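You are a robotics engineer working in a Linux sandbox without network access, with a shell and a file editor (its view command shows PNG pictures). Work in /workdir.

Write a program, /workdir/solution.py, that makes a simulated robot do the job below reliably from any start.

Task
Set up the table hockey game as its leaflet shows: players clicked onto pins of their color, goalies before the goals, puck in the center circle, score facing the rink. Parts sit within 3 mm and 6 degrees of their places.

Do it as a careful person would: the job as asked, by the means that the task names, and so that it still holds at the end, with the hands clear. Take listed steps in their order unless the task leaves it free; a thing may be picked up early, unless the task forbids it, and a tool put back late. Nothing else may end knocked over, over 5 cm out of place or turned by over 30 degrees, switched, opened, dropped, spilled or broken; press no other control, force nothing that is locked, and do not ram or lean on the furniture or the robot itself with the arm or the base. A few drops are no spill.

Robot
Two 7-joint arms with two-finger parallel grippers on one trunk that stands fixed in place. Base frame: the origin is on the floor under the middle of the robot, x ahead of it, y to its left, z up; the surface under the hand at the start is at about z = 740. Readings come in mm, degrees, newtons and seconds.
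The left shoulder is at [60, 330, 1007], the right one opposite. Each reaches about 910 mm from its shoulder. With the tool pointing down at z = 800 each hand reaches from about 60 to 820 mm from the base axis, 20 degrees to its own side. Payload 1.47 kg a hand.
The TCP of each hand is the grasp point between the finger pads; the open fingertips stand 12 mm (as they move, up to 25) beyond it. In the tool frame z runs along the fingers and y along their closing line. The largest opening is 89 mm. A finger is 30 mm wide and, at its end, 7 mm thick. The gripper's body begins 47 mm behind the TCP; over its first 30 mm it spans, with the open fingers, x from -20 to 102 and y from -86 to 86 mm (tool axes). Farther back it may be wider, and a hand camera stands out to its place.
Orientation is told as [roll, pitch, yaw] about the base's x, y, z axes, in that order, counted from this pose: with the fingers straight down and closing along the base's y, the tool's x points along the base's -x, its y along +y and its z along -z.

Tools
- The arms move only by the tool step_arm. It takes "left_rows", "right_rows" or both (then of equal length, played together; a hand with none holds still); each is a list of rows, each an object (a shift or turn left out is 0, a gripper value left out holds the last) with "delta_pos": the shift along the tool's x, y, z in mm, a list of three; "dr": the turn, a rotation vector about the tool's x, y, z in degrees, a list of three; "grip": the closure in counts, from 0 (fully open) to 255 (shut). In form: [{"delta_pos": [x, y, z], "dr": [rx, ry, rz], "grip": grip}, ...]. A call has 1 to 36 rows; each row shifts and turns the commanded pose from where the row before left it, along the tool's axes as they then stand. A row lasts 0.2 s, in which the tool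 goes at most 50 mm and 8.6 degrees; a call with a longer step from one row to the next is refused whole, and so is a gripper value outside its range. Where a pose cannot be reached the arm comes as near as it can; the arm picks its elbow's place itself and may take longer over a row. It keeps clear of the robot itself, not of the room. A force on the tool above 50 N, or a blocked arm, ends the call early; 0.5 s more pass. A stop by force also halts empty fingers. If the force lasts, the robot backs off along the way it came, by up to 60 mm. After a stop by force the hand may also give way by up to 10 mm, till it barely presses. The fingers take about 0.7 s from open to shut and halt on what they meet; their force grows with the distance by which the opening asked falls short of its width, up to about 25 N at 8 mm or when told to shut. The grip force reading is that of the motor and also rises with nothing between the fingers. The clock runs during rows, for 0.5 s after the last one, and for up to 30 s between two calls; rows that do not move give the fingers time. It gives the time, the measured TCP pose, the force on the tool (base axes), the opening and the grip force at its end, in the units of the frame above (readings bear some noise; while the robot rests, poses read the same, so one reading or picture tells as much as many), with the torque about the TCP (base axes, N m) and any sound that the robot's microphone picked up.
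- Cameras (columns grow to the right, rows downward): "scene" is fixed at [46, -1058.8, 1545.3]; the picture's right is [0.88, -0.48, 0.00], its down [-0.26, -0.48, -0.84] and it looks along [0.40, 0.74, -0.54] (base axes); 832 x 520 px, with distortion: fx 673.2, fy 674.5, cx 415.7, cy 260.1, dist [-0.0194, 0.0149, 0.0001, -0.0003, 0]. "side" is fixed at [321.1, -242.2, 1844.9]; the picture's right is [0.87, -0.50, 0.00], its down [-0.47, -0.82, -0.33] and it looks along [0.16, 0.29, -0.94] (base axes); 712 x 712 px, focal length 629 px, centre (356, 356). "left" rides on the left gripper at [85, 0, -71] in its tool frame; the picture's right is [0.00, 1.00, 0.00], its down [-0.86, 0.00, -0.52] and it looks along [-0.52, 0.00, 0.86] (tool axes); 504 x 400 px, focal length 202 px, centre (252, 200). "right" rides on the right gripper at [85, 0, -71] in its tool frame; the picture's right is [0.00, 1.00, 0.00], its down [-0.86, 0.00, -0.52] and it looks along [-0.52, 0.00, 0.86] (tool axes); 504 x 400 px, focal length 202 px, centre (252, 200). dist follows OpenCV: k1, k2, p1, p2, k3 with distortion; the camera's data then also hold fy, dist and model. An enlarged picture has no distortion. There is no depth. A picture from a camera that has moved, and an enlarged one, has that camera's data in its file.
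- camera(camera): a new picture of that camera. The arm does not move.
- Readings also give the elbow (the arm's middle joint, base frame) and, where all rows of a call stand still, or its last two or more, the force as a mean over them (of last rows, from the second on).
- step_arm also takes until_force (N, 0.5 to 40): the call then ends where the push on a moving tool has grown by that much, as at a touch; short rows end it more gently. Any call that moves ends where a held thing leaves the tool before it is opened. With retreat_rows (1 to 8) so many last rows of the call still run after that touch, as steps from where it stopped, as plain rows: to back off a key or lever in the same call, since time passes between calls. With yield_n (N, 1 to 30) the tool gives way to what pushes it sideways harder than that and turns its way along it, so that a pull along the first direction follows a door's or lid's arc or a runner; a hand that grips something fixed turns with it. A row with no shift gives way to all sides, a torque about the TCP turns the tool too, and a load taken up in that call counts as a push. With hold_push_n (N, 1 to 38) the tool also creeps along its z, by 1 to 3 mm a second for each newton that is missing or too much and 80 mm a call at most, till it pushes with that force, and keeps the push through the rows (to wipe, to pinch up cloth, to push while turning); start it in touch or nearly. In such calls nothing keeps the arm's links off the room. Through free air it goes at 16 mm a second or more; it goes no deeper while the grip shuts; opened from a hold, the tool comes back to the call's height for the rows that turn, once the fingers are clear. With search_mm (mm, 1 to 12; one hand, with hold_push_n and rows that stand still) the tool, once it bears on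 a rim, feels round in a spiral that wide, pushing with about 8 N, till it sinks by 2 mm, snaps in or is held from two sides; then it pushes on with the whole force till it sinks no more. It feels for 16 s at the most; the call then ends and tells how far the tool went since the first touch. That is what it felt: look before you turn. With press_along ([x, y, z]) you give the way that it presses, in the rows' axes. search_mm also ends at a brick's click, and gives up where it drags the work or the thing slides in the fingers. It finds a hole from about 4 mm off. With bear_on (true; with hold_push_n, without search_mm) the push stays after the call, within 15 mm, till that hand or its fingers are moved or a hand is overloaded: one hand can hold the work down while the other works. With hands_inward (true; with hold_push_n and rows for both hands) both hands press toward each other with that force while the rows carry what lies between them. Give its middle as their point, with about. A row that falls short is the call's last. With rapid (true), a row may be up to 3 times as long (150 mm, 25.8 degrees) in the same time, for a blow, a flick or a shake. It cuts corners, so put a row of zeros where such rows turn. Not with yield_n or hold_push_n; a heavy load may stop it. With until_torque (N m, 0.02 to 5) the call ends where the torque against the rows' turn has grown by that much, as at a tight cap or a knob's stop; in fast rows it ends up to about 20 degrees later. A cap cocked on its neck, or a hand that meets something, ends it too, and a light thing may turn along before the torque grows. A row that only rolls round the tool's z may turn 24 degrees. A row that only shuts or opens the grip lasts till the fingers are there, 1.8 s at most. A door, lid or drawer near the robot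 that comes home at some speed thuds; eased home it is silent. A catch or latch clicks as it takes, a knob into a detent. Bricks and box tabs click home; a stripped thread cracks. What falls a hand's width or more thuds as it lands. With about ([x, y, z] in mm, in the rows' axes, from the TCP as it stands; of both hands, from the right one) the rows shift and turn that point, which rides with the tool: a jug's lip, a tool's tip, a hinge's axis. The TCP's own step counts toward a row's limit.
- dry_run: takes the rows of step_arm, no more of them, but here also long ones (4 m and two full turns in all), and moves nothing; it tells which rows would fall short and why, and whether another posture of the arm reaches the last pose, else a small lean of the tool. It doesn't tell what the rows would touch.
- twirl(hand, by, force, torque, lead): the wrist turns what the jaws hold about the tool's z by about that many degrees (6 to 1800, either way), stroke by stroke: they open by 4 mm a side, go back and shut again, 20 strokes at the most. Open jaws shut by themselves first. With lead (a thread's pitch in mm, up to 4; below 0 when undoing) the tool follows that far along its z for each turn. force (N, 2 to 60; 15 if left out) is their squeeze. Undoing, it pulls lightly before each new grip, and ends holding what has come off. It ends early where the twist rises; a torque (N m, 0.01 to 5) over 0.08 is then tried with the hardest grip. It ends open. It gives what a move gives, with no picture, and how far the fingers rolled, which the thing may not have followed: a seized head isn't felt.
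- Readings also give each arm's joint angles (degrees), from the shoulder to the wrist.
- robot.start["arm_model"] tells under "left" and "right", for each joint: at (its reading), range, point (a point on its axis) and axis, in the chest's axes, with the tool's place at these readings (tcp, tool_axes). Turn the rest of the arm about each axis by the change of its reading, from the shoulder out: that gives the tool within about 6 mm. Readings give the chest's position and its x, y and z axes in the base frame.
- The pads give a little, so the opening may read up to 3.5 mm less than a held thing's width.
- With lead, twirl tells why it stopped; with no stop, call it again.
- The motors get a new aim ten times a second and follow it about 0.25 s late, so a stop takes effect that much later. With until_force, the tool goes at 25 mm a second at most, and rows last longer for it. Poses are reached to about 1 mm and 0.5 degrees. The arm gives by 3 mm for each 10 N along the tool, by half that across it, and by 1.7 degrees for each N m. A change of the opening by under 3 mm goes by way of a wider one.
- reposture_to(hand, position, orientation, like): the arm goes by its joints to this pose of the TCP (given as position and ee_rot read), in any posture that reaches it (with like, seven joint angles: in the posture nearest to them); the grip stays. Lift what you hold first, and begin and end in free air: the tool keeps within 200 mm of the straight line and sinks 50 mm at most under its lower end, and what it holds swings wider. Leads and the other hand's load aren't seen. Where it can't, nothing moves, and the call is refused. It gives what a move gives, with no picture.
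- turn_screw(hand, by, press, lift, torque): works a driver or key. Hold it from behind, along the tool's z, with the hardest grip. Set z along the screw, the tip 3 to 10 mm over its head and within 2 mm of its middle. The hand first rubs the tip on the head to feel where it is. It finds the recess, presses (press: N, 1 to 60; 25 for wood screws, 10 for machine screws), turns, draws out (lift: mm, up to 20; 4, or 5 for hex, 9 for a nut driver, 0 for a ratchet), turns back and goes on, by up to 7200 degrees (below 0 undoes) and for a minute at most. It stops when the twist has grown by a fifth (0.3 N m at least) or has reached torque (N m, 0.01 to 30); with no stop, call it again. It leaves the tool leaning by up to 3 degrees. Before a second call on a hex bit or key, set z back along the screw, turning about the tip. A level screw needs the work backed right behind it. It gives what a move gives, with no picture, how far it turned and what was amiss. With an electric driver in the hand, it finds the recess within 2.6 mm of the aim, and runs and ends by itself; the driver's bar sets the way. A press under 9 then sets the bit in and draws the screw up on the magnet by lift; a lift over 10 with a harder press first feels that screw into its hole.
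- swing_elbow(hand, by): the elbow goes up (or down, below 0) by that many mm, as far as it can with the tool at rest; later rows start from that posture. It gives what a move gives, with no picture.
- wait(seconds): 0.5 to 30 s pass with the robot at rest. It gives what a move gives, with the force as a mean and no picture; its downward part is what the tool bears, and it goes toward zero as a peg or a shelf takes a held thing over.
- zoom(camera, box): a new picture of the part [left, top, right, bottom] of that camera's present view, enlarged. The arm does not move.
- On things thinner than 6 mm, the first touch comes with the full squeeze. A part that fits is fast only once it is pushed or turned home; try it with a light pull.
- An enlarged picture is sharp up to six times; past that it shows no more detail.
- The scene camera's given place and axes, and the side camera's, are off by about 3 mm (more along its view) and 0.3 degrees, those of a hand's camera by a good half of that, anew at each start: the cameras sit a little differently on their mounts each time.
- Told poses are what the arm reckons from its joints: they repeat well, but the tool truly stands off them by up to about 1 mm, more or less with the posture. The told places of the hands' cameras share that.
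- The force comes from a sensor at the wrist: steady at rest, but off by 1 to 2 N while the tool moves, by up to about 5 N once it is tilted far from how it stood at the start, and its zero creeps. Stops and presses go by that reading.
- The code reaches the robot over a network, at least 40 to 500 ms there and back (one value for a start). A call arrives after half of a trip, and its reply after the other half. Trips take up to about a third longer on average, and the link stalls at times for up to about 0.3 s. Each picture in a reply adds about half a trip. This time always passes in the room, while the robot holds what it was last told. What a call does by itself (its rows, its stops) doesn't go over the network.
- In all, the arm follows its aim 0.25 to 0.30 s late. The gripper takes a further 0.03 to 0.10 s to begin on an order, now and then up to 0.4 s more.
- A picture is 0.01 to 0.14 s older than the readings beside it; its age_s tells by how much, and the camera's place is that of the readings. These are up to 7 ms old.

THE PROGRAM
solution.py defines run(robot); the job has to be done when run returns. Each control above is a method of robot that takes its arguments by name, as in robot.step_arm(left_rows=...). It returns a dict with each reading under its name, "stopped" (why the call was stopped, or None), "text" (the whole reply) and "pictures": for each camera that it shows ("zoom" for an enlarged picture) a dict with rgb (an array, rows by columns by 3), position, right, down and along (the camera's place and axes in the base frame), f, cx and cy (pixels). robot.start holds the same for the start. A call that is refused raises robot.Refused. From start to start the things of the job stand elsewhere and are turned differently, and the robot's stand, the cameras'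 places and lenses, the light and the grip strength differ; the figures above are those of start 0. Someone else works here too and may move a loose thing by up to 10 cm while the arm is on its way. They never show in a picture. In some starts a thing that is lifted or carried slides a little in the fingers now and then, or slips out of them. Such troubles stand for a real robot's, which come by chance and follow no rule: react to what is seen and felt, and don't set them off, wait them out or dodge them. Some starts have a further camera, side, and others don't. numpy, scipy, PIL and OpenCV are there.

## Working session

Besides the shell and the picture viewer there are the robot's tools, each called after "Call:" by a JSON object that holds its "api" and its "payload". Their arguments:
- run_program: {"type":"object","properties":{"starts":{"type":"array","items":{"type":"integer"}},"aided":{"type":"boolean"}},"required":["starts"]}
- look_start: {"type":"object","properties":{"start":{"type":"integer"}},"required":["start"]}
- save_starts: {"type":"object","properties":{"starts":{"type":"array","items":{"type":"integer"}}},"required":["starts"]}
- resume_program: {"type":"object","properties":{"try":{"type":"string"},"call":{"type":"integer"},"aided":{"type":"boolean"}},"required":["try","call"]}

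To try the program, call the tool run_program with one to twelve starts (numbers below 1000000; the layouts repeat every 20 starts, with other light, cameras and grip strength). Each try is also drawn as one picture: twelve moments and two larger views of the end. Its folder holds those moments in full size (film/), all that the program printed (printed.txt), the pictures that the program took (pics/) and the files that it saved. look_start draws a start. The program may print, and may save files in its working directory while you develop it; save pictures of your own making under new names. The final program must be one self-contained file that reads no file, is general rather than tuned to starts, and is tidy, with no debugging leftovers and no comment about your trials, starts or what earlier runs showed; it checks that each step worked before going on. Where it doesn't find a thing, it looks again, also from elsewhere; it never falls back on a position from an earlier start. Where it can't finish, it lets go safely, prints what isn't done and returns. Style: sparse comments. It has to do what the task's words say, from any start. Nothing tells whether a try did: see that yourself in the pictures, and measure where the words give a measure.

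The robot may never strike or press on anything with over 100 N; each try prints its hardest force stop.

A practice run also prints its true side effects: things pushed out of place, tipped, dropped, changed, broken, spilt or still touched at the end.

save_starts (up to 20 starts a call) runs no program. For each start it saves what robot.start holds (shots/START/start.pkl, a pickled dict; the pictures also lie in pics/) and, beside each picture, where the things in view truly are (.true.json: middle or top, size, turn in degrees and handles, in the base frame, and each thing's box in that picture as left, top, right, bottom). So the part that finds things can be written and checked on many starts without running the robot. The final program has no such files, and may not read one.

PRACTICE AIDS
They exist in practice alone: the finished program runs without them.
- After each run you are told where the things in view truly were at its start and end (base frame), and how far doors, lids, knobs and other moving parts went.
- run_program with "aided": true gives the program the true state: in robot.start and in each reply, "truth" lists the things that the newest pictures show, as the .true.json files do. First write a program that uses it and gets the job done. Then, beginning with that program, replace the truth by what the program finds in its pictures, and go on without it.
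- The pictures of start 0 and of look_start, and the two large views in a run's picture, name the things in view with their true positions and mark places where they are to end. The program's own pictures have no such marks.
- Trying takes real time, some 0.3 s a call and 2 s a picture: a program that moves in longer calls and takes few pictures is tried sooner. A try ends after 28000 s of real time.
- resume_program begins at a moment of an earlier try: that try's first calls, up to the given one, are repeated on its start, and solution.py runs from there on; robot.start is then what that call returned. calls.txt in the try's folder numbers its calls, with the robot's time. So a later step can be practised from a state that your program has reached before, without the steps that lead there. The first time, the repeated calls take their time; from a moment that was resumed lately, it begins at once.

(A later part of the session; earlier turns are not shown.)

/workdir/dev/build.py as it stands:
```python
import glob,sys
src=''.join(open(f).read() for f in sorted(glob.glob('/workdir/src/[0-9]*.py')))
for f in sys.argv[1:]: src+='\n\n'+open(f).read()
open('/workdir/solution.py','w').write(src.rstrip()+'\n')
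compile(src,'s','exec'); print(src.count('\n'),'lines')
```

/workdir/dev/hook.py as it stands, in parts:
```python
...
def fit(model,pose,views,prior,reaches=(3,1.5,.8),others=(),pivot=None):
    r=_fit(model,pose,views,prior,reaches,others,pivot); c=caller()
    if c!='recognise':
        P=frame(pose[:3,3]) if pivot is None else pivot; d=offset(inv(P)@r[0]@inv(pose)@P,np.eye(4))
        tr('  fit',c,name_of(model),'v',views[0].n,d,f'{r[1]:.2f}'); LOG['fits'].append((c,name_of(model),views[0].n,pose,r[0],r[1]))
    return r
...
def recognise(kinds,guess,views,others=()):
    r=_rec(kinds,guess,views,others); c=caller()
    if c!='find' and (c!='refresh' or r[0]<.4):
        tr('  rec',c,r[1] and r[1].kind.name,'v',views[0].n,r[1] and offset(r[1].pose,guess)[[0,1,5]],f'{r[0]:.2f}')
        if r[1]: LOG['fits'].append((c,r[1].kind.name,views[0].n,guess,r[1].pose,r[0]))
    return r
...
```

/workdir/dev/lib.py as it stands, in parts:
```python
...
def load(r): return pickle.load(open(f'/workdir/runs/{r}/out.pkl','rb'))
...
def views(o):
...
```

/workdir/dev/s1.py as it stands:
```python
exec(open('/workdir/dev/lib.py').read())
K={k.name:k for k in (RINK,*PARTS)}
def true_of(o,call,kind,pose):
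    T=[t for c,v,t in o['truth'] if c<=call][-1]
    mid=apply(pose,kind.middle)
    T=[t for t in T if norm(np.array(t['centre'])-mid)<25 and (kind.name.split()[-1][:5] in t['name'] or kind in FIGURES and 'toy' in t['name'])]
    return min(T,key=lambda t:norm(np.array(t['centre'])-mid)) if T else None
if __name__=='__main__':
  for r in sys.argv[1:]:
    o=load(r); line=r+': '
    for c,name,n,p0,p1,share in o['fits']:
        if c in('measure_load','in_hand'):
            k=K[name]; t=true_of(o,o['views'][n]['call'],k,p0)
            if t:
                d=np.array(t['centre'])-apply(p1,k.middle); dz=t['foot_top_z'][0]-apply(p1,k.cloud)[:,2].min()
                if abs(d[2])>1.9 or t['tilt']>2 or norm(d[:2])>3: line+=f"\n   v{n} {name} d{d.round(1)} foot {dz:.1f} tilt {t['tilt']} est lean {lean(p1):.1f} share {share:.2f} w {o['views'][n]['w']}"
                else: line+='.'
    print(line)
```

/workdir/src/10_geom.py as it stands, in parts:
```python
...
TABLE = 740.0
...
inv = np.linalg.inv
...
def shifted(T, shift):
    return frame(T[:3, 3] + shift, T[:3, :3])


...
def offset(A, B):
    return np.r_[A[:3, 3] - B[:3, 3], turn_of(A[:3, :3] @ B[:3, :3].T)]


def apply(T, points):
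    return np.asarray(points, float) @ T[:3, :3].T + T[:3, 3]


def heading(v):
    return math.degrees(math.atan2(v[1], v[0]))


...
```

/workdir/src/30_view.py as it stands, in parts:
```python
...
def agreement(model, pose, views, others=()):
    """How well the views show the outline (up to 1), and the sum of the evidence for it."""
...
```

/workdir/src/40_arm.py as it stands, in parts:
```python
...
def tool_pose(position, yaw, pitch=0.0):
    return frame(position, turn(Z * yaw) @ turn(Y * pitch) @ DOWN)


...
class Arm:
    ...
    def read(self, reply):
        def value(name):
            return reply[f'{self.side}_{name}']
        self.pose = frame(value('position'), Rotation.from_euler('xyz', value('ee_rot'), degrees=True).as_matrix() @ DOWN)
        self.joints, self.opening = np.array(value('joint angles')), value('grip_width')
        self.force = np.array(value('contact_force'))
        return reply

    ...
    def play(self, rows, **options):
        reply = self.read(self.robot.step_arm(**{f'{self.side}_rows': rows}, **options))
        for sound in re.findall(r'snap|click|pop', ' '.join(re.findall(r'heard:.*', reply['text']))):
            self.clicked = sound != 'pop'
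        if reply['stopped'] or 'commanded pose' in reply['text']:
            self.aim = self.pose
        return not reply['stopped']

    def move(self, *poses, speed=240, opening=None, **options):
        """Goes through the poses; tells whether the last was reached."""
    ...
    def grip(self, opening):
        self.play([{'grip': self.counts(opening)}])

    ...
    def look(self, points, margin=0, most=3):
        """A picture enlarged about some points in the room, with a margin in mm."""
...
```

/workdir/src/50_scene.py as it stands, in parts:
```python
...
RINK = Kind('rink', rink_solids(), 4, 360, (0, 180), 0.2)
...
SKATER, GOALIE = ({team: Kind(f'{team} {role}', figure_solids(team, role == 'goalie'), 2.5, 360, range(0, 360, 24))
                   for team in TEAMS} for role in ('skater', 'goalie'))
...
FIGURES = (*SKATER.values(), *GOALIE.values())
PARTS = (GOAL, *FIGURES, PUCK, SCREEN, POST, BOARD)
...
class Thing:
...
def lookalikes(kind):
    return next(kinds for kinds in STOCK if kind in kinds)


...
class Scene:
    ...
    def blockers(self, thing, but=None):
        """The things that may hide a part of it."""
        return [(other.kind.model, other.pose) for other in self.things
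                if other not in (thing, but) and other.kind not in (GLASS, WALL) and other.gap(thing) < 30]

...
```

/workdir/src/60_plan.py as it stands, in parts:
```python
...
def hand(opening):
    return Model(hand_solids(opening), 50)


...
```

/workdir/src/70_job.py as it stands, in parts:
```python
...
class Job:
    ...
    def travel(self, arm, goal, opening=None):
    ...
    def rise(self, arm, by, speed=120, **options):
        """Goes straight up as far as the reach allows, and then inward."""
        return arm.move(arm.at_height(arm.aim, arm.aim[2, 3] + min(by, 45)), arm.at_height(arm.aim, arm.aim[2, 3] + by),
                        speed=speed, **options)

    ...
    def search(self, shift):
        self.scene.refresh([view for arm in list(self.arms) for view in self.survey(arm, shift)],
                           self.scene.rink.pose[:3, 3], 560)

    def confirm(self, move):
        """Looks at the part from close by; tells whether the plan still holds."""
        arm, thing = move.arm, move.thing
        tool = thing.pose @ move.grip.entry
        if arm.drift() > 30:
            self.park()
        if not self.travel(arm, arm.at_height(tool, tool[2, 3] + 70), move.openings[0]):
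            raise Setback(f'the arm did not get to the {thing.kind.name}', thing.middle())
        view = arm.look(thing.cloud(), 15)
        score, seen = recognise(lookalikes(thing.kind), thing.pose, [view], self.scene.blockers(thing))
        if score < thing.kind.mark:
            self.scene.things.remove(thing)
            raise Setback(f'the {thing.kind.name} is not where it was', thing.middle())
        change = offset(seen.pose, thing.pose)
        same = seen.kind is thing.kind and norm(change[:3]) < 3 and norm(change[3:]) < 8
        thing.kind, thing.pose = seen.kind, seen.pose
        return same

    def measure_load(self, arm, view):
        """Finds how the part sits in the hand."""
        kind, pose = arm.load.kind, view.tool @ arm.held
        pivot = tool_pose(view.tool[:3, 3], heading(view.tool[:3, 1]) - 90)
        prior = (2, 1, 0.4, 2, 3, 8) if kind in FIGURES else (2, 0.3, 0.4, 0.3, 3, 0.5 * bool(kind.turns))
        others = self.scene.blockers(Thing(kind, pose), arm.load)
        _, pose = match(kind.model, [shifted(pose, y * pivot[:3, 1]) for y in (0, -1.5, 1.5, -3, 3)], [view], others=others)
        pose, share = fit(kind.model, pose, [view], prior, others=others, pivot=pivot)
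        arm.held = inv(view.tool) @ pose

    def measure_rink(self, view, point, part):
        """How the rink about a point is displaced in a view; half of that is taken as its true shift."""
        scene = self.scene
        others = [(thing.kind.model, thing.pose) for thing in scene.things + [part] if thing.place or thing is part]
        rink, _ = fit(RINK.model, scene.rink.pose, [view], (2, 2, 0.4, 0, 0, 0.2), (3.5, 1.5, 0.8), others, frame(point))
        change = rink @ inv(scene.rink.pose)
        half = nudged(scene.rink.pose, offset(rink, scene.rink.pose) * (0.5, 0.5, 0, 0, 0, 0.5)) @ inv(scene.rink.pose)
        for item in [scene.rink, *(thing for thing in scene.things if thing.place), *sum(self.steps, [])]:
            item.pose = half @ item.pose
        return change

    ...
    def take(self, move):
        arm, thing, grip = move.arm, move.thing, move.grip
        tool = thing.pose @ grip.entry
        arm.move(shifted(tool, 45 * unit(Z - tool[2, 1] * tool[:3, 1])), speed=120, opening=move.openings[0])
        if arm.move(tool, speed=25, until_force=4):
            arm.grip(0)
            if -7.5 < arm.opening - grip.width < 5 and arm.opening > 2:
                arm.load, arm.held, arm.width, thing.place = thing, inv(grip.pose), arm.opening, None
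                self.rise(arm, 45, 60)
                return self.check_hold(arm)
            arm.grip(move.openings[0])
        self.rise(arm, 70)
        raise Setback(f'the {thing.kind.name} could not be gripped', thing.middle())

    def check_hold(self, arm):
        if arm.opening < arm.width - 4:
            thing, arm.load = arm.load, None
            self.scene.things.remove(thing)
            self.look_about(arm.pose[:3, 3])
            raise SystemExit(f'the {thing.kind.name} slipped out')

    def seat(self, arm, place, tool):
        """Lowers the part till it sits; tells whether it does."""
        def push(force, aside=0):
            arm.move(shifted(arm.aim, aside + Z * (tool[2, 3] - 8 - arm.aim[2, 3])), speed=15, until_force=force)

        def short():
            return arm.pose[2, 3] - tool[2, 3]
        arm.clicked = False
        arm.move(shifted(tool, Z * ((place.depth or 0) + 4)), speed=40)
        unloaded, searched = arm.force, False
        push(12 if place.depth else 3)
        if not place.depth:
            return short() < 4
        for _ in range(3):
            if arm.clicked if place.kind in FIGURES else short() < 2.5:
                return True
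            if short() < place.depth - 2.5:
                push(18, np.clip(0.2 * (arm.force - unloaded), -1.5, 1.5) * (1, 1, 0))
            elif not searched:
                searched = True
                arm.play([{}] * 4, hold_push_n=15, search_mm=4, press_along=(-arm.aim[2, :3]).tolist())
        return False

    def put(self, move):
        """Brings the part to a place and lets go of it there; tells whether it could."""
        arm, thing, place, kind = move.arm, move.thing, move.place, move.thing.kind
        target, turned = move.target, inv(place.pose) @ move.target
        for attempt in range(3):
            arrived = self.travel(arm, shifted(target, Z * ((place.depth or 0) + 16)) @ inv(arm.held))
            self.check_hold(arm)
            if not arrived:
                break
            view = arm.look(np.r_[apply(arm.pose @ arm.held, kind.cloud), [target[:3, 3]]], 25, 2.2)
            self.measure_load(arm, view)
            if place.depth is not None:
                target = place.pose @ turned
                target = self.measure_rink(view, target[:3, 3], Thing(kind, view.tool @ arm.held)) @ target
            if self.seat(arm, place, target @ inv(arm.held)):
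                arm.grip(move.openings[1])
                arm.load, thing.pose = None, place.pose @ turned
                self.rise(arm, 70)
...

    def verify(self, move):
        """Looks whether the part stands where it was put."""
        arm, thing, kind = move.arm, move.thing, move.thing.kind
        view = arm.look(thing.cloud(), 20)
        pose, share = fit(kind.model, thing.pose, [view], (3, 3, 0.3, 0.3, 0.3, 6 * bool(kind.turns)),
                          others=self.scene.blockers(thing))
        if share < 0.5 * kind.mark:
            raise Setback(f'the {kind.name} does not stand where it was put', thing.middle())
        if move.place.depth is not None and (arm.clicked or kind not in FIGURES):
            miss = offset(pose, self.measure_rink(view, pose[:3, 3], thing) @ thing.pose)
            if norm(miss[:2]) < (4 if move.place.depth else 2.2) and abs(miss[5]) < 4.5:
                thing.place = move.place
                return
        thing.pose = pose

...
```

View /workdir/my/t.png

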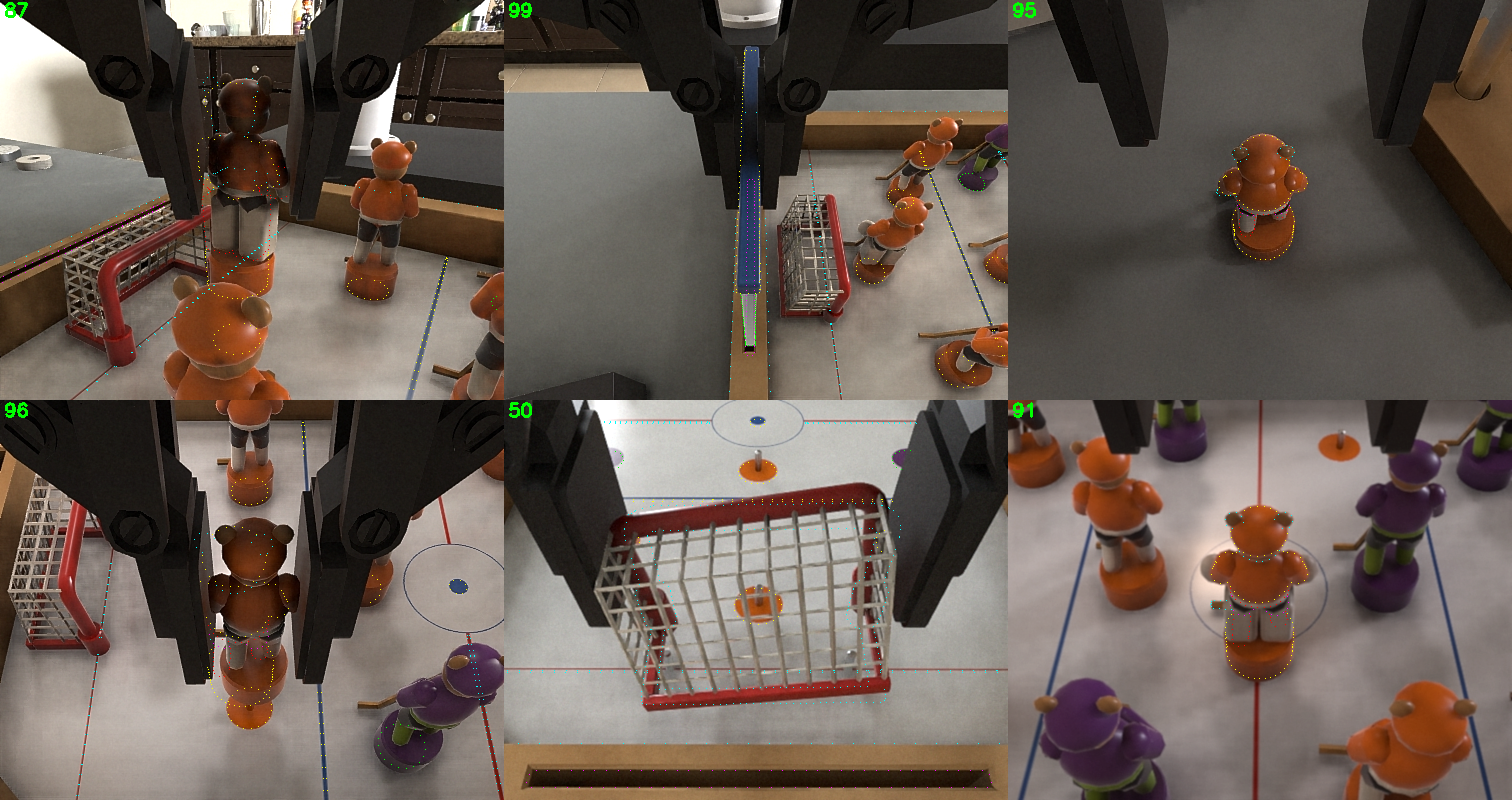

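```bash
cd /workdir && cat > dev/g1.py <<'E'
exec(open('/workdir/dev/lib.py').read())
K={k.name:k for k in (RINK,*PARTS)}
out={}
for r in sys.argv[1:]:
    o=load(r); V=views(o)
    for c,name,n,p0,p1,share in o['fits']:
        if c in('confirm','measure_load','in_hand') and name in K and K[name] in FIGURES:
            team=name.split()[0]; v=V[n]
            ev=[]
            for k in (SKATER[team],GOALIE[team]):
                ev.append(agreement(k.model,p1,[v])[1])
            key=('confirm'+('_ice' if p1[2,3]>750 else '') if c=='confirm' else 'hand',name)
            out.setdefault(key,[]).append((round(ev[1]-ev[0],1),r[-7:]+':'+str(n)))
for k,x in sorted(out.items()):
    x.sort(); d=np.array([a for a,_ in x]); print(k,len(d),'median',np.median(d),'worst',x[:3] if 'goalie' in k[1] else x[-4:])
E
python3 dev/g1.py $(ls runs | grep -E '^0(18|19|20)_'); for r in runs/020_*; do grep -E "MOVE (purple|orange)|rec confirm (purple|orange)" $r/trace.txt | awk '{ if ($3=="MOVE") k=$5; else if ($6!=k) print FILENAME, $0 }'; done;  awk '$1>=169 && $1<=190' runs/020_start2/trace.txt | cut -c1-200
```

```text
('confirm', 'orange goalie') 13 median 4.9 worst [(np.float64(1.4), '_start1:86'), (np.float64(1.9), '_start2:85'), (np.float64(3.4), '_start6:85')]
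('confirm', 'orange skater') 55 median -7.4 worst [(np.float64(-5.7), 'start10:82'), (np.float64(-5.3), '_start6:95'), (np.float64(-4.9), '_start4:101'), (np.float64(-4.6), '_start4:75')]
('confirm', 'purple goalie') 11 median 4.3 worst [(np.float64(1.5), '_start6:67'), (np.float64(2.0), '_start4:56'), (np.float64(2.1), '_start6:77')]
('confirm', 'purple skater') 60 median -7.7 worst [(np.float64(-5.9), '_start2:52'), (np.float64(-5.9), '_start2:52'), (np.float64(-5.4), '_start2:52'), (np.float64(-3.8), '_start4:69')]
('confirm_ice', 'orange goalie') 1 median 3.8 worst [(np.float64(3.8), '_start4:87')]
('confirm_ice', 'orange skater') 5 median -2.2 worst [(np.float64(-3.7), '_start4:91'), (np.float64(-2.2), '_start2:88'), (np.float64(-2.2), '_start6:88'), (np.float64(-0.9), '_start4:90')]
('confirm_ice', 'purple skater') 1 median -8.5 worst [(np.float64(-8.5), '_start6:62')]
('hand', 'orange goalie') 14 median -1.55 worst [(np.float64(-4.5), '_start6:93'), (np.float64(-4.1), '_start4:85'), (np.float64(-3.5), 'start10:86')]
('hand', 'orange skater') 60 median -7.7 worst [(np.float64(2.0), '_start4:95'), (np.float64(2.6), '_start4:93'), (np.float64(2.6), '_start4:94'), (np.float64(5.2), '_start4:92')]
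('hand', 'purple goalie') 12 median 2.35 worst [(np.float64(-1.1), '_start0:65'), (np.float64(-0.6), 'start10:65'), (np.float64(-0.3), '_start2:62')]
('hand', 'purple skater') 60 median -7.6 worst [(np.float64(-6.6), '_start0:53'), (np.float64(-6.5), '_start9:56'), (np.float64(-6.1), '_start4:53'), (np.float64(-2.8), '_start4:70')]
-  288  713.2   rec confirm orange skater v 90 [-0.5  0.3  1.8] 0.41
-  327  804.4   rec confirm orange goalie v 97 [-1.2 -0.  -0.6] 0.73
 169  365.0   fit verify purple goalie v 63 [-0.3  0.4  0.2 -0.  -0.2  1.8] 0.65
 169  365.0   fit measure_rink rink v 63 [-0.2  0.1  0.6  0.   0.   0. ] 0.62
 169  365.0 MOVE purple skater left cost 1.4 from [253.5 242.6 740.1] yaw -66.4 lean 0.0 to [360.8 121.3 755.9] yaw -90.3 lean 0.0 depth 8 grip [ 0.   0.5 49.7] spin 90 tilt 10 w 26.8 (37, 37) 0s
 171  371.8   rec confirm purple skater v 64 [ 0.  -0.2 -0.6] 0.88
 174  377.7   width 23.7 J [  61  -36  -54  172  -33   45 -116] drift 43
 177  382.0   fit measure_load purple skater v 65 [ 0.2  0.3 -0.1 -0.   1.   0.4] 0.82
 177  382.0   fit measure_rink rink v 65 [-0.4 -0.   0.2 -0.  -0.   0. ] 0.59
 179  385.9     step_arm {'until_force': 12} [360.9, 121.2, 806.1] [1.2, -0.2, 0.2] 23.7 stopped in row 8 (left hand): FORCE got
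 180  387.4     step_arm {'until_force': 18} [361.3, 121.4, 805.9] [0.7, 0.0, -0.2] 23.7 stopped in row 4 (left hand): FORCE got
 181  388.8     step_arm {'until_force': 18} [361.3, 121.3, 805.8] [0.8, -0.3, -0.3] 23.7 stopped in row 4 (left hand): FORCE got
 182  390.4     step_arm {'until_force': 18} [361.2, 121.2, 806.2] [0.6, 0.0, 1.6] 23.7 stopped in row 4 (left hand): FORCE got
 182  390.4   seat False [0.2 0.2 0.5] 23.7
 185  392.8   fit measure_load purple skater v 66 [-1.  -0.5 -0.2  0.1  1.   0.1] 0.83
 185  392.8   fit measure_rink rink v 66 [ 0.1 -0.3  0.2 -0.  -0.   0. ] 0.56
 187  396.8     step_arm {'until_force': 12} [360.8, 121.5, 805.7] [1.6, 0.6, 0.2] 24.0 heard: snap / stopped in row 8 (left hand): FORCE got
 187  396.8   seat True [0.5 0.2 0.2] 24.0
 190  399.6   fit verify purple skater v 67 [-0.5  0.2  0.2  0.1  0.3 -0.7] 0.85
 190  399.6   fit measure_rink rink v 67 [-1.4 -0.2  0.1 -0.  -0.   0.1] 0.68
 190  399.6 MOVE purple skater left cost 1.5 from [249.2 299.9 740.1] yaw -93.6 lean 0.0 to [491.3  -5.6 755.9] yaw -90.3 lean 0.0 depth 8 grip [ 0.   0.5 49.7] spin -90 tilt 10 w 26.8 (43, 37) 0s
```

```bash
cd /workdir && cat > dev/b1.py <<'E'
import re,sys,numpy as np
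np.set_printoptions(precision=2,suppress=True)
R={}
for r in sys.argv[1:]:
    for l in open(f'/workdir/runs/{r}/trace.txt'):
        if 'MOVE' in l and 'cost' in l:
            m=re.search(r'MOVE (.*) (left|right) cost.*depth (\S+).*spin (\S+) tilt (\S+)',l); cur=m.groups(); s=0
        if 'search_mm' in l: s=1
        if 'seat True' in l and cur[2]=='8' and cur[0]!='goal':
            d=np.array(re.search(r'\[(.*)\]',l)[1].split(),float)
            R.setdefault((int(cur[3])>0,cur[0][:6]),[]).append(np.r_[d,s])
for k,v in sorted(R.items()):
    v=np.array(v); S=v[v[:,3]>0]; print(k,len(v),'searched',len(S),'median all',np.median(v[:,:3],0),'searched median',np.median(S[:,:3],0) if len(S) else '', S[:,0].round(1).tolist())
E
python3 dev/b1.py $(ls runs | grep -E '^0(19|20)_')
```

```text
(False, 'orange') 30 searched 18 median all [-0.5   0.05  0.45] searched median [-1.15  0.05  0.3 ] [-2.0, -2.5, -0.4, -1.6, -1.4, -1.3, -1.6, 0.6, -0.8, 0.2, -1.0, -2.1, -0.3, -1.4, 0.3, -2.1, -0.9, 0.3]
(False, 'purple') 26 searched 12 median all [-0.35  0.5   0.1 ] searched median [-0.65  0.6  -0.35] [0.1, -1.2, -0.2, -1.7, 2.1, -1.1, -0.7, -1.0, -0.2, -0.5, -1.6, -0.6]
(True, 'orange') 32 searched 12 median all [ 0.2  -0.15  0.1 ] searched median [-0.2  -0.05  0.15] [1.1, 0.0, -0.9, -0.6, -0.1, -1.9, -0.3, 0.4, 0.8, -0.3, -0.1, -1.3]
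(True, 'purple') 35 searched 16 median all [0.3 0.4 0.2] searched median [0.05 0.45 0.45] [0.6, 0.5, 0.6, 0.2, 0.5, -0.6, 0.5, -0.1, -3.0, 1.3, -1.3, -0.3, -0.5, 0.4, -1.7, -1.7]
```

```bash
cd /workdir && cat > dev/s3.py <<'E'
exec(open('/workdir/dev/s1.py').read().split("if __name__")[0])
for r in sys.argv[1:]:
    o=load(r); V=views(o); prev=-9
    for c,name,n,p0,p1,share in o['fits']:
        if c in('measure_load','in_hand'):
            k=K[name]; t=true_of(o,o['views'][n]['call'],k,p0); first=n>prev+1; prev=n
            if not first: continue
            v=V[n]; pivot=tool_pose(v.tool[:3,3],heading(v.tool[:3,1])-90)
            if k in FIGURES: p0=shifted(p0,-pivot[:3,1]*(pivot[:3,1]@(apply(p0,(0,-1,41))-v.tool[:3,3]))*(o['views'][n]['w']<25))
            res=[]
            for drop,give in ((0,.4),(4,1.5),(8,1.5),(12,1.5)):
                prior=(1.5,1.5,give,2,3,8) if k in FIGURES else (1.5,.3,give,.3,3,.5*bool(k.turns))
                p,sh=fit(k.model,shifted(p0,-Z*drop),[v],prior,pivot=pivot)
                res.append((sh,agreement(k.model,p,[v])[0],(apply(p,k.middle)-apply(p0,k.middle))[2],offset(inv(pivot)@p@inv(p0)@pivot,np.eye(4))))
            tz=t['centre'][2]-apply(p0,k.middle)[2] if t else np.nan
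            best=max(range(4),key=lambda i:res[i][0]+res[i][1]-.04*(i>0))
            if tz<-1.9 or best or res[0][0]<.4: print(r,n,name,f'true {tz:.1f} best {best}',' | '.join(f'{a:.2f} {b:.2f} {z:.1f} x{e[0]:.1f} y{e[1]:.1f}' for a,b,z,e in res[:3]))
E
python3 dev/s3.py $(ls runs | grep -E '^0(18|19|20)_')
```

```text
018_start1 87 orange goalie true -0.2 best 0 0.20 0.06 0.3 x0.1 y-1.2 | 0.21 0.00 -4.8 x0.3 y0.4 | 0.20 0.05 -7.0 x-0.2 y-0.6
019_start6 59 purple skater true -2.0 best 0 0.80 0.80 -0.1 x0.5 y-0.6 | 0.80 0.80 -1.1 x-0.7 y-0.6 | 0.47 0.40 -6.5 x-0.8 y-1.0
019_start6 86 orange goalie true 0.2 best 0 0.39 0.25 0.3 x0.2 y-0.7 | 0.30 0.12 -1.9 x0.9 y-0.5 | 0.15 0.03 -6.6 x0.0 y0.0
019_start7 72 purple skater true -4.5 best 1 0.70 0.72 -0.4 x1.7 y-0.4 | 0.72 0.77 -3.1 x-0.9 y-0.4 | 0.59 0.72 -4.9 x-1.5 y-0.4
019_start7 99 end screen true -9.4 best 1 0.80 0.82 -0.1 x1.4 y-0.4 | 0.87 0.94 -6.3 x-0.2 y-0.4 | 0.84 0.90 -7.9 x-0.0 y-0.4
019_start9 56 purple skater true -3.7 best 1 0.75 0.77 -0.6 x1.8 y-0.3 | 0.78 0.80 -3.4 x-1.1 y-0.3 | 0.65 0.77 -5.2 x-1.9 y-0.4
019_start9 71 orange skater true -2.9 best 0 0.69 0.70 -0.5 x2.3 y-0.5 | 0.70 0.73 -2.6 x0.2 y-0.5 | 0.65 0.73 -4.8 x-1.5 y-0.4
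019_start9 105 post true -1.3 best 1 0.79 0.79 -0.3 x1.1 y-0.4 | 0.79 0.92 -3.6 x-2.4 y-0.1 | 0.72 0.60 -8.9 x-0.2 y-0.1
019_start9 147 scoreboard true -0.5 best 1 0.57 0.30 0.1 x0.3 y0.7 | 0.66 0.30 -1.2 x-0.4 y0.9 | 0.60 0.17 -2.7 x-0.4 y1.1
020_start0 47 goal true -0.5 best 1 0.72 0.83 -0.4 x-0.6 y0.1 | 0.78 0.85 -1.1 x-1.0 y0.2 | 0.21 0.22 -7.9 x-0.5 y0.2
020_start0 50 goal true 1.4 best 0 0.23 0.25 0.0 x-1.0 y-0.1 | 0.22 0.17 -1.8 x-1.3 y-0.1 | 0.08 0.01 -8.4 x-0.1 y0.2
020_start0 53 purple skater true -4.3 best 1 0.56 0.57 -0.4 x2.9 y-1.8 | 0.63 0.62 -3.4 x-0.1 y-1.7 | 0.49 0.53 -5.4 x-1.7 y-1.6
020_start0 101 post true 0.1 best 1 0.76 0.62 -0.1 x-0.2 y-1.1 | 0.78 0.65 -3.1 x-1.6 y-1.2 | 0.67 0.58 -7.5 x-0.4 y-1.2
020_start3 65 purple goalie true 0.0 best 1 0.72 0.70 0.1 x-0.1 y0.5 | 0.74 0.72 -1.3 x-1.4 y0.5 | 0.39 0.22 -6.7 x-0.9 y0.2
020_start3 95 end screen true -0.7 best 1 0.80 0.81 -0.1 x0.4 y0.5 | 0.83 0.94 -3.2 x0.6 y0.6 | 0.84 0.89 -6.9 x0.5 y0.6
020_start4 47 goal true -2.8 best 0 0.86 0.79 -0.8 x-0.9 y-0.1 | 0.86 0.82 -1.6 x-1.7 y-0.2 | 0.35 0.25 -8.3 x-0.8 y-0.2
020_start4 85 orange goalie true -4.1 best 1 0.32 0.15 -0.2 x2.9 y-0.5 | 0.46 0.32 -3.9 x-0.4 y-0.6 | 0.43 0.34 -5.3 x-1.6 y-0.5
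020_start4 114 end screen true -5.5 best 1 0.74 0.76 -0.1 x0.5 y0.3 | 0.79 0.86 -4.5 x-0.8 y0.2 | 0.76 0.83 -6.9 x-1.9 y0.2
020_start6 66 purple skater true -3.8 best 1 0.74 0.77 -0.6 x2.6 y0.0 | 0.77 0.81 -3.2 x-0.2 y0.1 | 0.77 0.80 -4.1 x-1.1 y0.2
020_start6 78 purple goalie true -0.2 best 1 0.73 0.72 0.1 x0.1 y0.3 | 0.75 0.74 -1.0 x-0.9 y0.3 | 0.40 0.24 -6.9 x-1.1 y-0.6
020_start6 84 orange skater true nan best 2 0.65 0.67 -0.6 x3.5 y0.3 | 0.69 0.74 -3.7 x0.4 y0.3 | 0.70 0.75 -5.0 x-0.7 y0.3
020_start6 93 orange goalie true -0.2 best 0 0.36 0.16 0.1 x-0.5 y-0.7 | 0.31 0.12 -2.5 x-1.7 y-0.4 | 0.14 -0.20 -7.6 x-0.4 y0.1
020_start6 116 scoreboard true 0.7 best 1 0.78 0.48 -0.3 x0.3 y1.0 | 0.81 0.49 -1.2 x0.5 y1.1 | 0.73 0.37 -2.5 x0.4 y1.1
```

```bash
cd /workdir && python3 - <<'E'
import re
p='src/70_job.py'; s=open(p).read()
a=s.index('    def measure_load'); b=s.index('    def measure_rink')
s=s[:a]+'''    def measure_load(self, arm, view):
        """The pose of the part in the hand."""
        kind, pose = arm.load.kind, view.tool @ arm.held
        pivot = tool_pose(view.tool[:3, 3], heading(view.tool[:3, 1]) - 90)
        prior = (2, 1.5, 0.4, 2, 3, 8) if kind in FIGURES else (2, 0.3, 0.4, 0.3, 3, 0.5 * bool(kind.turns))
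        others = self.scene.blockers(Thing(kind, pose), arm.load)
        return fit(kind.model, pose, [view], prior, others=others, pivot=pivot)[0]

'''+s[b:]
s=s.replace('''        score, seen = recognise(lookalikes(thing.kind), thing.pose, [view], self.scene.blockers(thing))
''','''        kinds = lookalikes(thing.kind) if thing.pose[2, 3] < TABLE + 1 else (thing.kind,)  # pads don't show on the ice
        score, seen = recognise(kinds, thing.pose, [view], self.scene.blockers(thing))
''')
s=s.replace('''                arm.load, arm.held, arm.width, thing.place = thing, inv(grip.pose), arm.opening, None
''','''                squared = arm.opening < (grip.width + grip.span) / 2
                arm.load, arm.held, arm.width = thing, inv(grip.pose if squared else grip.entry), arm.opening
                thing.place = None
''')
a=s.index('    def seat'); b=s.index('    def verify')
s=s[:a]+'''    def seat(self, arm, place, tool):
        """Lowers the part till it sits; tells whether it does."""
        def push(force, aside=0):
            goal = shifted(arm.aim, aside + Z * (tool[2, 3] - 10 - arm.aim[2, 3]))
            return not arm.move(goal, speed=18, until_force=force)

        def short():
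            return -np.inf if arm.clicked else arm.pose[2, 3] - tool[2, 3]
        arm.clicked, rim = False, place.depth or 0
        arm.move(shifted(tool, Z * (rim + 14)), speed=40)
        unloaded = arm.force
        if not push(12 if rim else 3):
            return False
        if short() > rim + 2.5:  # the part has slid down in the fingers
            arm.held = inv(arm.pose) @ shifted(arm.pose @ arm.held, Z * (rim - short()))
            return False
        if not rim:
            return True
        if short() > rim - 2.5:
            push(12)
        if short() > rim - 2.5:
            arm.play([{}] * 4, hold_push_n=15, search_mm=4, press_along=(-arm.aim[2, :3]).tolist())
        if (-np.inf if place.kind in FIGURES else 2.5) < short() < rim - 2.5:
            push(18, np.clip(0.2 * (arm.force - unloaded), -1.5, 1.5) * (1, 1, 0))
        return arm.clicked if place.kind in FIGURES else short() < rim - 2.5

    def put(self, move):
        """Brings the part to a place and lets go of it there; tells whether it could."""
        arm, thing, place, kind = move.arm, move.thing, move.place, move.thing.kind
        target, turned = move.target, inv(place.pose) @ move.target
        for _ in range(4):
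            arrived = self.travel(arm, shifted(target, Z * ((place.depth or 0) + 16)) @ inv(arm.held))
            self.check_hold(arm)
            if not arrived:
                break
            view = arm.look(np.r_[apply(arm.pose @ arm.held, kind.cloud), [target[:3, 3]]], 25, 2.2)
            pose = self.measure_load(arm, view)
            if place.depth is not None:
                target = place.pose @ turned
                target = self.measure_rink(view, target[:3, 3], Thing(kind, pose)) @ target
            if self.seat(arm, place, target @ inv(pose) @ view.tool):
                arm.grip(move.openings[1])
                arm.load, thing.pose = None, place.pose @ turned
                self.rise(arm, 70)
                return True
            arm.move(shifted(arm.aim, Z * ((place.depth or 0) + 10)), speed=60)
        arm.failures.append(target @ inv(arm.held))
        return False

'''+s[b:]
open(p,'w').write(s)
E
python3 dev/build.py dev/hook.py
```

```text
1456 lines
```

Call:
{"api": "run_program", "payload": {"starts": [25,27,48,31,32,33,54,35,56,37,38,39], "aided": true}}

```text
start 25: the simulator could not run this start; take another

start 27: the simulator could not run this start; take another

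start 48: the simulator could not run this start; take another

start 31: the simulator could not run this start; take another

start 32: the simulator could not run this start; take another

start 33: the program ran to its end; ended at 802 s after 375 calls; force stops 0; side effects: none; picture: runs/021_start33/film.png
truly, at the start (base frame, mm): toy goal middle [467.0, 85.0, 759.0], turned 79.0 degrees; end screen middle [603.0, 155.0, 778.0], turned -88.0 degrees; scoreboard post middle [620.0, -547.0, 795.0], turned -79.0 degrees; toy goal middle [476.0, -574.0, 759.0], turned 108.0 degrees; end screen middle [553.0, 154.0, 778.0], turned -88.0 degrees; scoreboard post middle [610.0, -492.0, 795.0], turned -79.0 degrees; toy scoreboard middle [737.0, -460.0, 763.0], turned 102.0 degrees; toy puck middle [326.0, 257.0, 745.0], turned 157.0 degrees; purple toy goalie middle [298.0, -116.0, 772.0], turned -6.0 degrees; purple toy skater middle [356.0, 95.0, 772.0], turned -108.0 degrees; purple toy skater middle [292.0, -32.0, 772.0], turned 43.0 degrees; purple toy skater middle [353.0, 185.0, 772.0], turned -43.0 degrees; purple toy skater middle [700.0, 151.0, 772.0], turned 21.0 degrees; purple toy skater middle [434.0, 148.0, 772.0], turned -36.0 degrees; orange toy goalie middle [521.0, -485.0, 772.0], turned -77.0 degrees; orange toy skater middle [260.0, -532.0, 772.0], turned -60.0 degrees
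truly, at the end (base frame, mm): toy goal middle [469.0, -3.0, 775.0], turned -90.0 degrees; end screen middle [470.0, 31.0, 799.0], turned 180.0 degrees; scoreboard post middle [585.0, -130.0, 810.0], turned 90.0 degrees; toy goal middle [469.0, -337.0, 775.0], turned 90.0 degrees; end screen middle [469.0, -371.0, 799.0], turned 0.0 degrees; scoreboard post middle [585.0, -210.0, 810.0], turned 91.0 degrees; toy scoreboard middle [741.0, -458.0, 763.0], turned 107.0 degrees; toy puck middle [471.0, -171.0, 761.0], turned -174.0 degrees; purple toy goalie middle [466.0, -46.0, 788.0], turned -90.0 degrees; purple toy skater middle [524.0, -81.0, 788.0], turned -89.0 degrees; purple toy skater middle [391.0, -206.0, 788.0], turned -93.0 degrees; purple toy skater middle [539.0, -207.0, 788.0], turned -88.0 degrees; purple toy skater middle [408.0, -80.0, 788.0], turned -89.0 degrees; purple toy skater middle [466.0, -129.0, 788.0], turned -89.0 degrees; orange toy goalie middle [465.0, -299.0, 788.0], turned -87.0 degrees; orange toy skater middle [407.0, -264.0, 788.0], turned -87.0 degrees
EXIT the scoreboard slipped out

start 54: the program did not end by itself; ended at 117 s after 81 calls; force stops 0; side effects: none; picture: runs/021_start54/film.png
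truly, at the start (base frame, mm): toy goal middle [490.0, 194.0, 759.0], turned -125.0 degrees; end screen middle [644.0, 255.0, 778.0], turned -86.0 degrees; scoreboard post middle [683.0, -405.0, 795.0], turned -90.0 degrees; toy goal middle [458.0, -339.0, 759.0], turned 114.0 degrees; end screen middle [594.0, 252.0, 778.0], turned -86.0 degrees; scoreboard post middle [683.0, -349.0, 795.0], turned -90.0 degrees; toy scoreboard middle [632.0, -385.0, 763.0], turned -88.0 degrees; toy puck middle [301.0, 111.0, 745.0], turned -38.0 degrees; purple toy goalie middle [502.0, 280.0, 772.0], turned -5.0 degrees; purple toy skater middle [326.0, -19.0, 772.0], turned 167.0 degrees; purple toy skater middle [739.0, 296.0, 772.0], turned -31.0 degrees; purple toy skater middle [365.0, 178.0, 772.0], turned 59.0 degrees; purple toy skater middle [412.0, 258.0, 772.0], turned 126.0 degrees; purple toy skater middle [341.0, 328.0, 772.0], turned -106.0 degrees; orange toy goalie middle [351.0, -197.0, 772.0], turned 63.0 degrees; orange toy skater middle [456.0, -508.0, 772.0], turned 101.0 degrees
truly, at the end (base frame, mm): toy goal middle [490.0, 194.0, 759.0], turned -125.0 degrees; end screen middle [644.0, 255.0, 778.0], turned -86.0 degrees; scoreboard post middle [683.0, -405.0, 795.0], turned -90.0 degrees; toy goal middle [458.0, -339.0, 759.0], turned 114.0 degrees; end screen middle [594.0, 252.0, 778.0], turned -86.0 degrees; scoreboard post middle [683.0, -349.0, 795.0], turned -90.0 degrees; toy scoreboard middle [632.0, -385.0, 763.0], turned -88.0 degrees; toy puck middle [301.0, 111.0, 745.0], turned -38.0 degrees; purple toy goalie middle [502.0, 280.0, 772.0], turned -5.0 degrees; purple toy skater middle [326.0, -19.0, 772.0], turned 167.0 degrees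; purple toy skater middle [739.0, 296.0, 772.0], turned -31.0 degrees; purple toy skater middle [365.0, 178.0, 772.0], turned 59.0 degrees; purple toy skater middle [412.0, 258.0, 772.0], turned 126.0 degrees; purple toy skater middle [341.0, 328.0, 772.0], turned -106.0 degrees; orange toy goalie middle [351.0, -197.0, 772.0], turned 63.0 degrees; orange toy skater middle [456.0, -508.0, 772.0], turned 101.0 degrees

start 35: the program ran to its end; ended at 967 s after 387 calls; force stops 0; side effects: none; picture: runs/021_start35/film.png
truly, at the start (base frame, mm): toy goal middle [722.0, 221.0, 759.0], turned 73.0 degrees; end screen middle [621.0, 213.0, 778.0], turned -93.0 degrees; scoreboard post middle [610.0, -489.0, 795.0], turned -94.0 degrees; toy goal middle [533.0, -545.0, 759.0], turned -169.0 degrees; end screen middle [571.0, 215.0, 778.0], turned -93.0 degrees; scoreboard post middle [615.0, -433.0, 795.0], turned -94.0 degrees; toy scoreboard middle [722.0, -478.0, 763.0], turned -131.0 degrees; toy puck middle [773.0, 124.0, 745.0], turned -94.0 degrees; purple toy goalie middle [297.0, 301.0, 772.0], turned 11.0 degrees; purple toy skater middle [449.0, 243.0, 772.0], turned -31.0 degrees; purple toy skater middle [283.0, -42.0, 772.0], turned -142.0 degrees; purple toy skater middle [682.0, 93.0, 772.0], turned 161.0 degrees; purple toy skater middle [322.0, 197.0, 772.0], turned 157.0 degrees; purple toy skater middle [466.0, 154.0, 772.0], turned -127.0 degrees; orange toy goalie middle [317.0, -505.0, 772.0], turned 81.0 degrees; orange toy skater middle [336.0, -407.0, 772.0], turned 146.0 degrees
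truly, at the end (base frame, mm): toy goal middle [469.0, 47.0, 775.0], turned -90.0 degrees; end screen middle [468.0, 81.0, 799.0], turned 180.0 degrees; scoreboard post middle [586.0, -80.0, 810.0], turned 90.0 degrees; toy goal middle [469.0, -287.0, 775.0], turned 90.0 degrees; end screen middle [470.0, -322.0, 799.0], turned 180.0 degrees; scoreboard post middle [586.0, -160.0, 810.0], turned 90.0 degrees; toy scoreboard middle [586.0, -120.0, 867.0], turned -90.0 degrees; toy puck middle [470.0, -122.0, 761.0], turned 176.0 degrees; purple toy goalie middle [465.0, 4.0, 788.0], turned -89.0 degrees; purple toy skater middle [407.0, -30.0, 788.0], turned -90.0 degrees; purple toy skater middle [392.0, -157.0, 788.0], turned -89.0 degrees; purple toy skater middle [523.0, -30.0, 788.0], turned -90.0 degrees; purple toy skater middle [466.0, -79.0, 788.0], turned -89.0 degrees; purple toy skater middle [540.0, -156.0, 788.0], turned -89.0 degrees; orange toy goalie middle [466.0, -249.0, 788.0], turned -87.0 degrees; orange toy skater middle [466.0, -165.0, 788.0], turned -89.0 degrees
Looking again: the scoreboard is not where it was.
The game is set up.

start 56: the simulator could not run this start; take another

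start 37: the simulator could not run this start; take another

start 38: the simulator could not run this start; take another

start 39: the simulator could not run this start; take another
```

```bash
cd /workdir; ls runs | grep 021; free -m; df -h /workdir | tail -1; cat runs/021_start54/printed.txt; tail -3 runs/021_start54/trace.txt | cut -c1-200; tail -3 runs/021_start54/calls.txt | cut -c1-200; ls runs/021_start25 2>/dev/null; echo; awk '$1>=355' runs/021_start33/trace.txt | cut -c1-260; tail -22 runs/021_start33/calls.txt | cut -c1-140
```

```text
021_start25
021_start27
021_start31
021_start32
021_start33
021_start35
021_start37
021_start38
021_start39
021_start48
021_start54
021_start56
               total        used        free      shared  buff/cache   available
Mem:            3984         345        3618          13         244        3638
Swap:              0           0           0
/dev/vda        252G  3.6G   78G   5% /
   2    6.5     reposture_to {'hand': 'right'} [210.1, -589.7, 1080.0] [0.0, 0.1, 0.5] 88.7 
   4   12.8     reposture_to {'hand': 'left'} [210.2, -589.6, 1080.0] [0.1, 0.2, 0.3] 88.7 
   8   20.2   rec find_rink rink v 0 [-0.2  0.2  1. ] 0.34
79 117.1 s step_arm
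80 117.1 s zoom
81 117.2 s zoom
pics
printed.txt
solution.py
trace.txt

 357  757.7   fit verify post v 102 [-0.2  0.8  0.   0.   0.  -0. ] 0.88
 357  757.7   fit measure_rink rink v 102 [-0.4 -0.   0.2 -0.   0.  -0.1] 0.64
 357  757.7 MOVE scoreboard right cost 0.1 from [ 737.3 -460.6  740. ] yaw 101.3 lean 0.0 to [ 585.6 -170.1  843.9] yaw -90.3 lean 0.0 depth 16 grip [ 0.  0. 44.] spin 0 tilt 0 w 22.0 (38, 32) 0s
 359  767.0     reposture_to {'hand': 'right'} [210.3, -590.0, 1080.1] [-0.3, 0.7, 0.4] 20.7 
 361  772.4   rec confirm scoreboard v 103 [0.3 0.2 0.4] 0.42
 364  778.6   width 21.8 J [-24  60  24  60 -23  65  78] drift 23
 375  800.8 FOUND 27 lacking [] 1s
 375  800.8 END cpu 130s
354 754.7 s step_arm
355 755.9 s step_arm
356 757.7 s step_arm
357 758.0 s zoom
358 765.2 s step_arm
359 767.0 s reposture_to
360 772.4 s step_arm
361 772.7 s zoom
362 774.0 s step_arm
363 777.2 s step_arm
364 778.6 s step_arm
365 781.2 s step_arm
366 789.0 s step_arm
367 791.0 s step_arm
368 791.3 s zoom
369 791.6 s zoom
370 793.7 s step_arm
371 794.0 s zoom
372 794.3 s zoom
373 800.8 s step_arm
374 801.1 s zoom
375 801.5 s zoom
```

```bash
cd /workdir && for s in 25 27 48 31 32 56 37 38 39; do echo "$s: $(ls runs/021_start$s | tr '\n' ' ') pics $(ls runs/021_start$s/pics 2>/dev/null | wc -l) $(tail -1 runs/021_start$s/trace.txt 2>/dev/null | cut -c1-70) $(stat -c %y runs/021_start$s/trace.txt | cut -c12-19)"; done; stat -c '%y %n' runs/021_start3[35]/out.pkl runs/021_start54/trace.txt runs/020_*/out.pkl; dmesg 2>/dev/null | tail -5; python3 - <<'E'
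import pickle
L=pickle.load(open('/workdir/runs/021_start33/out.pkl','rb'))
last=None
for c,v,t in L['truth']:
    s=[(x['centre'],x['yaw'],x['tilt']) for x in t if 'toy scoreb' in x['name']]
    if c>355 and s!=last: print(c,v,s)
    last=s
E
```

```text
25: pics printed.txt solution.py trace.txt  pics 100    8   20.1   rec find_rink rink v 0 [-0.9 -0.7  1.2] 0.35 18:34:35
27: pics printed.txt solution.py trace.txt  pics 100    8   20.2   rec find_rink rink v 0 [0.6 1.9 1.2] 0.37 18:35:24
48: pics printed.txt solution.py trace.txt  pics 100    8   20.8   rec find_rink rink v 0 [-1.3  0.4  1.3] 0.39 18:36:05
31: pics printed.txt solution.py trace.txt  pics 100   46   75.2     reposture_to {'hand': 'right'} [209.9, -590.3, 1079.9] 18:36:02
32: pics printed.txt solution.py trace.txt  pics 100    8   20.4   rec find_rink rink v 0 [-0.9  0.6  1.1] 0.43 18:36:10
56: pics printed.txt solution.py trace.txt  pics 100   46   81.6     reposture_to {'hand': 'right'} [210.0, -590.4, 1079.5] 18:36:11
37: pics printed.txt solution.py trace.txt  pics 100    9   30.2   rec find_rink rink v 0 [-0.1  0.3  1.4] 0.30 18:35:35
38: pics printed.txt solution.py trace.txt  pics 102   48   80.7     reposture_to {'hand': 'right'} [210.0, -589.8, 1080.0] 18:36:57
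39: pics printed.txt solution.py trace.txt  pics 100   46   86.3     reposture_to {'hand': 'right'} [210.2, -590.1, 1079.7] 18:37:05
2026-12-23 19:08:23.167097525 +0000 runs/021_start33/out.pkl
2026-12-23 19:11:18.355104914 +0000 runs/021_start35/out.pkl
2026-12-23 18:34:34.691011967 +0000 runs/021_start54/trace.txt
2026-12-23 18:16:24.182965972 +0000 runs/020_start0/out.pkl
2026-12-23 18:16:20.022965796 +0000 runs/020_start10/out.pkl
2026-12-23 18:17:57.202969895 +0000 runs/020_start2/out.pkl
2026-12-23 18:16:57.658967384 +0000 runs/020_start3/out.pkl
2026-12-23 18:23:04.894982873 +0000 runs/020_start4/out.pkl
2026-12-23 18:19:12.102973054 +0000 runs/020_start6/out.pkl
365 104 [([741.0, -458.0, 763.0], 107.0, 0)]
```

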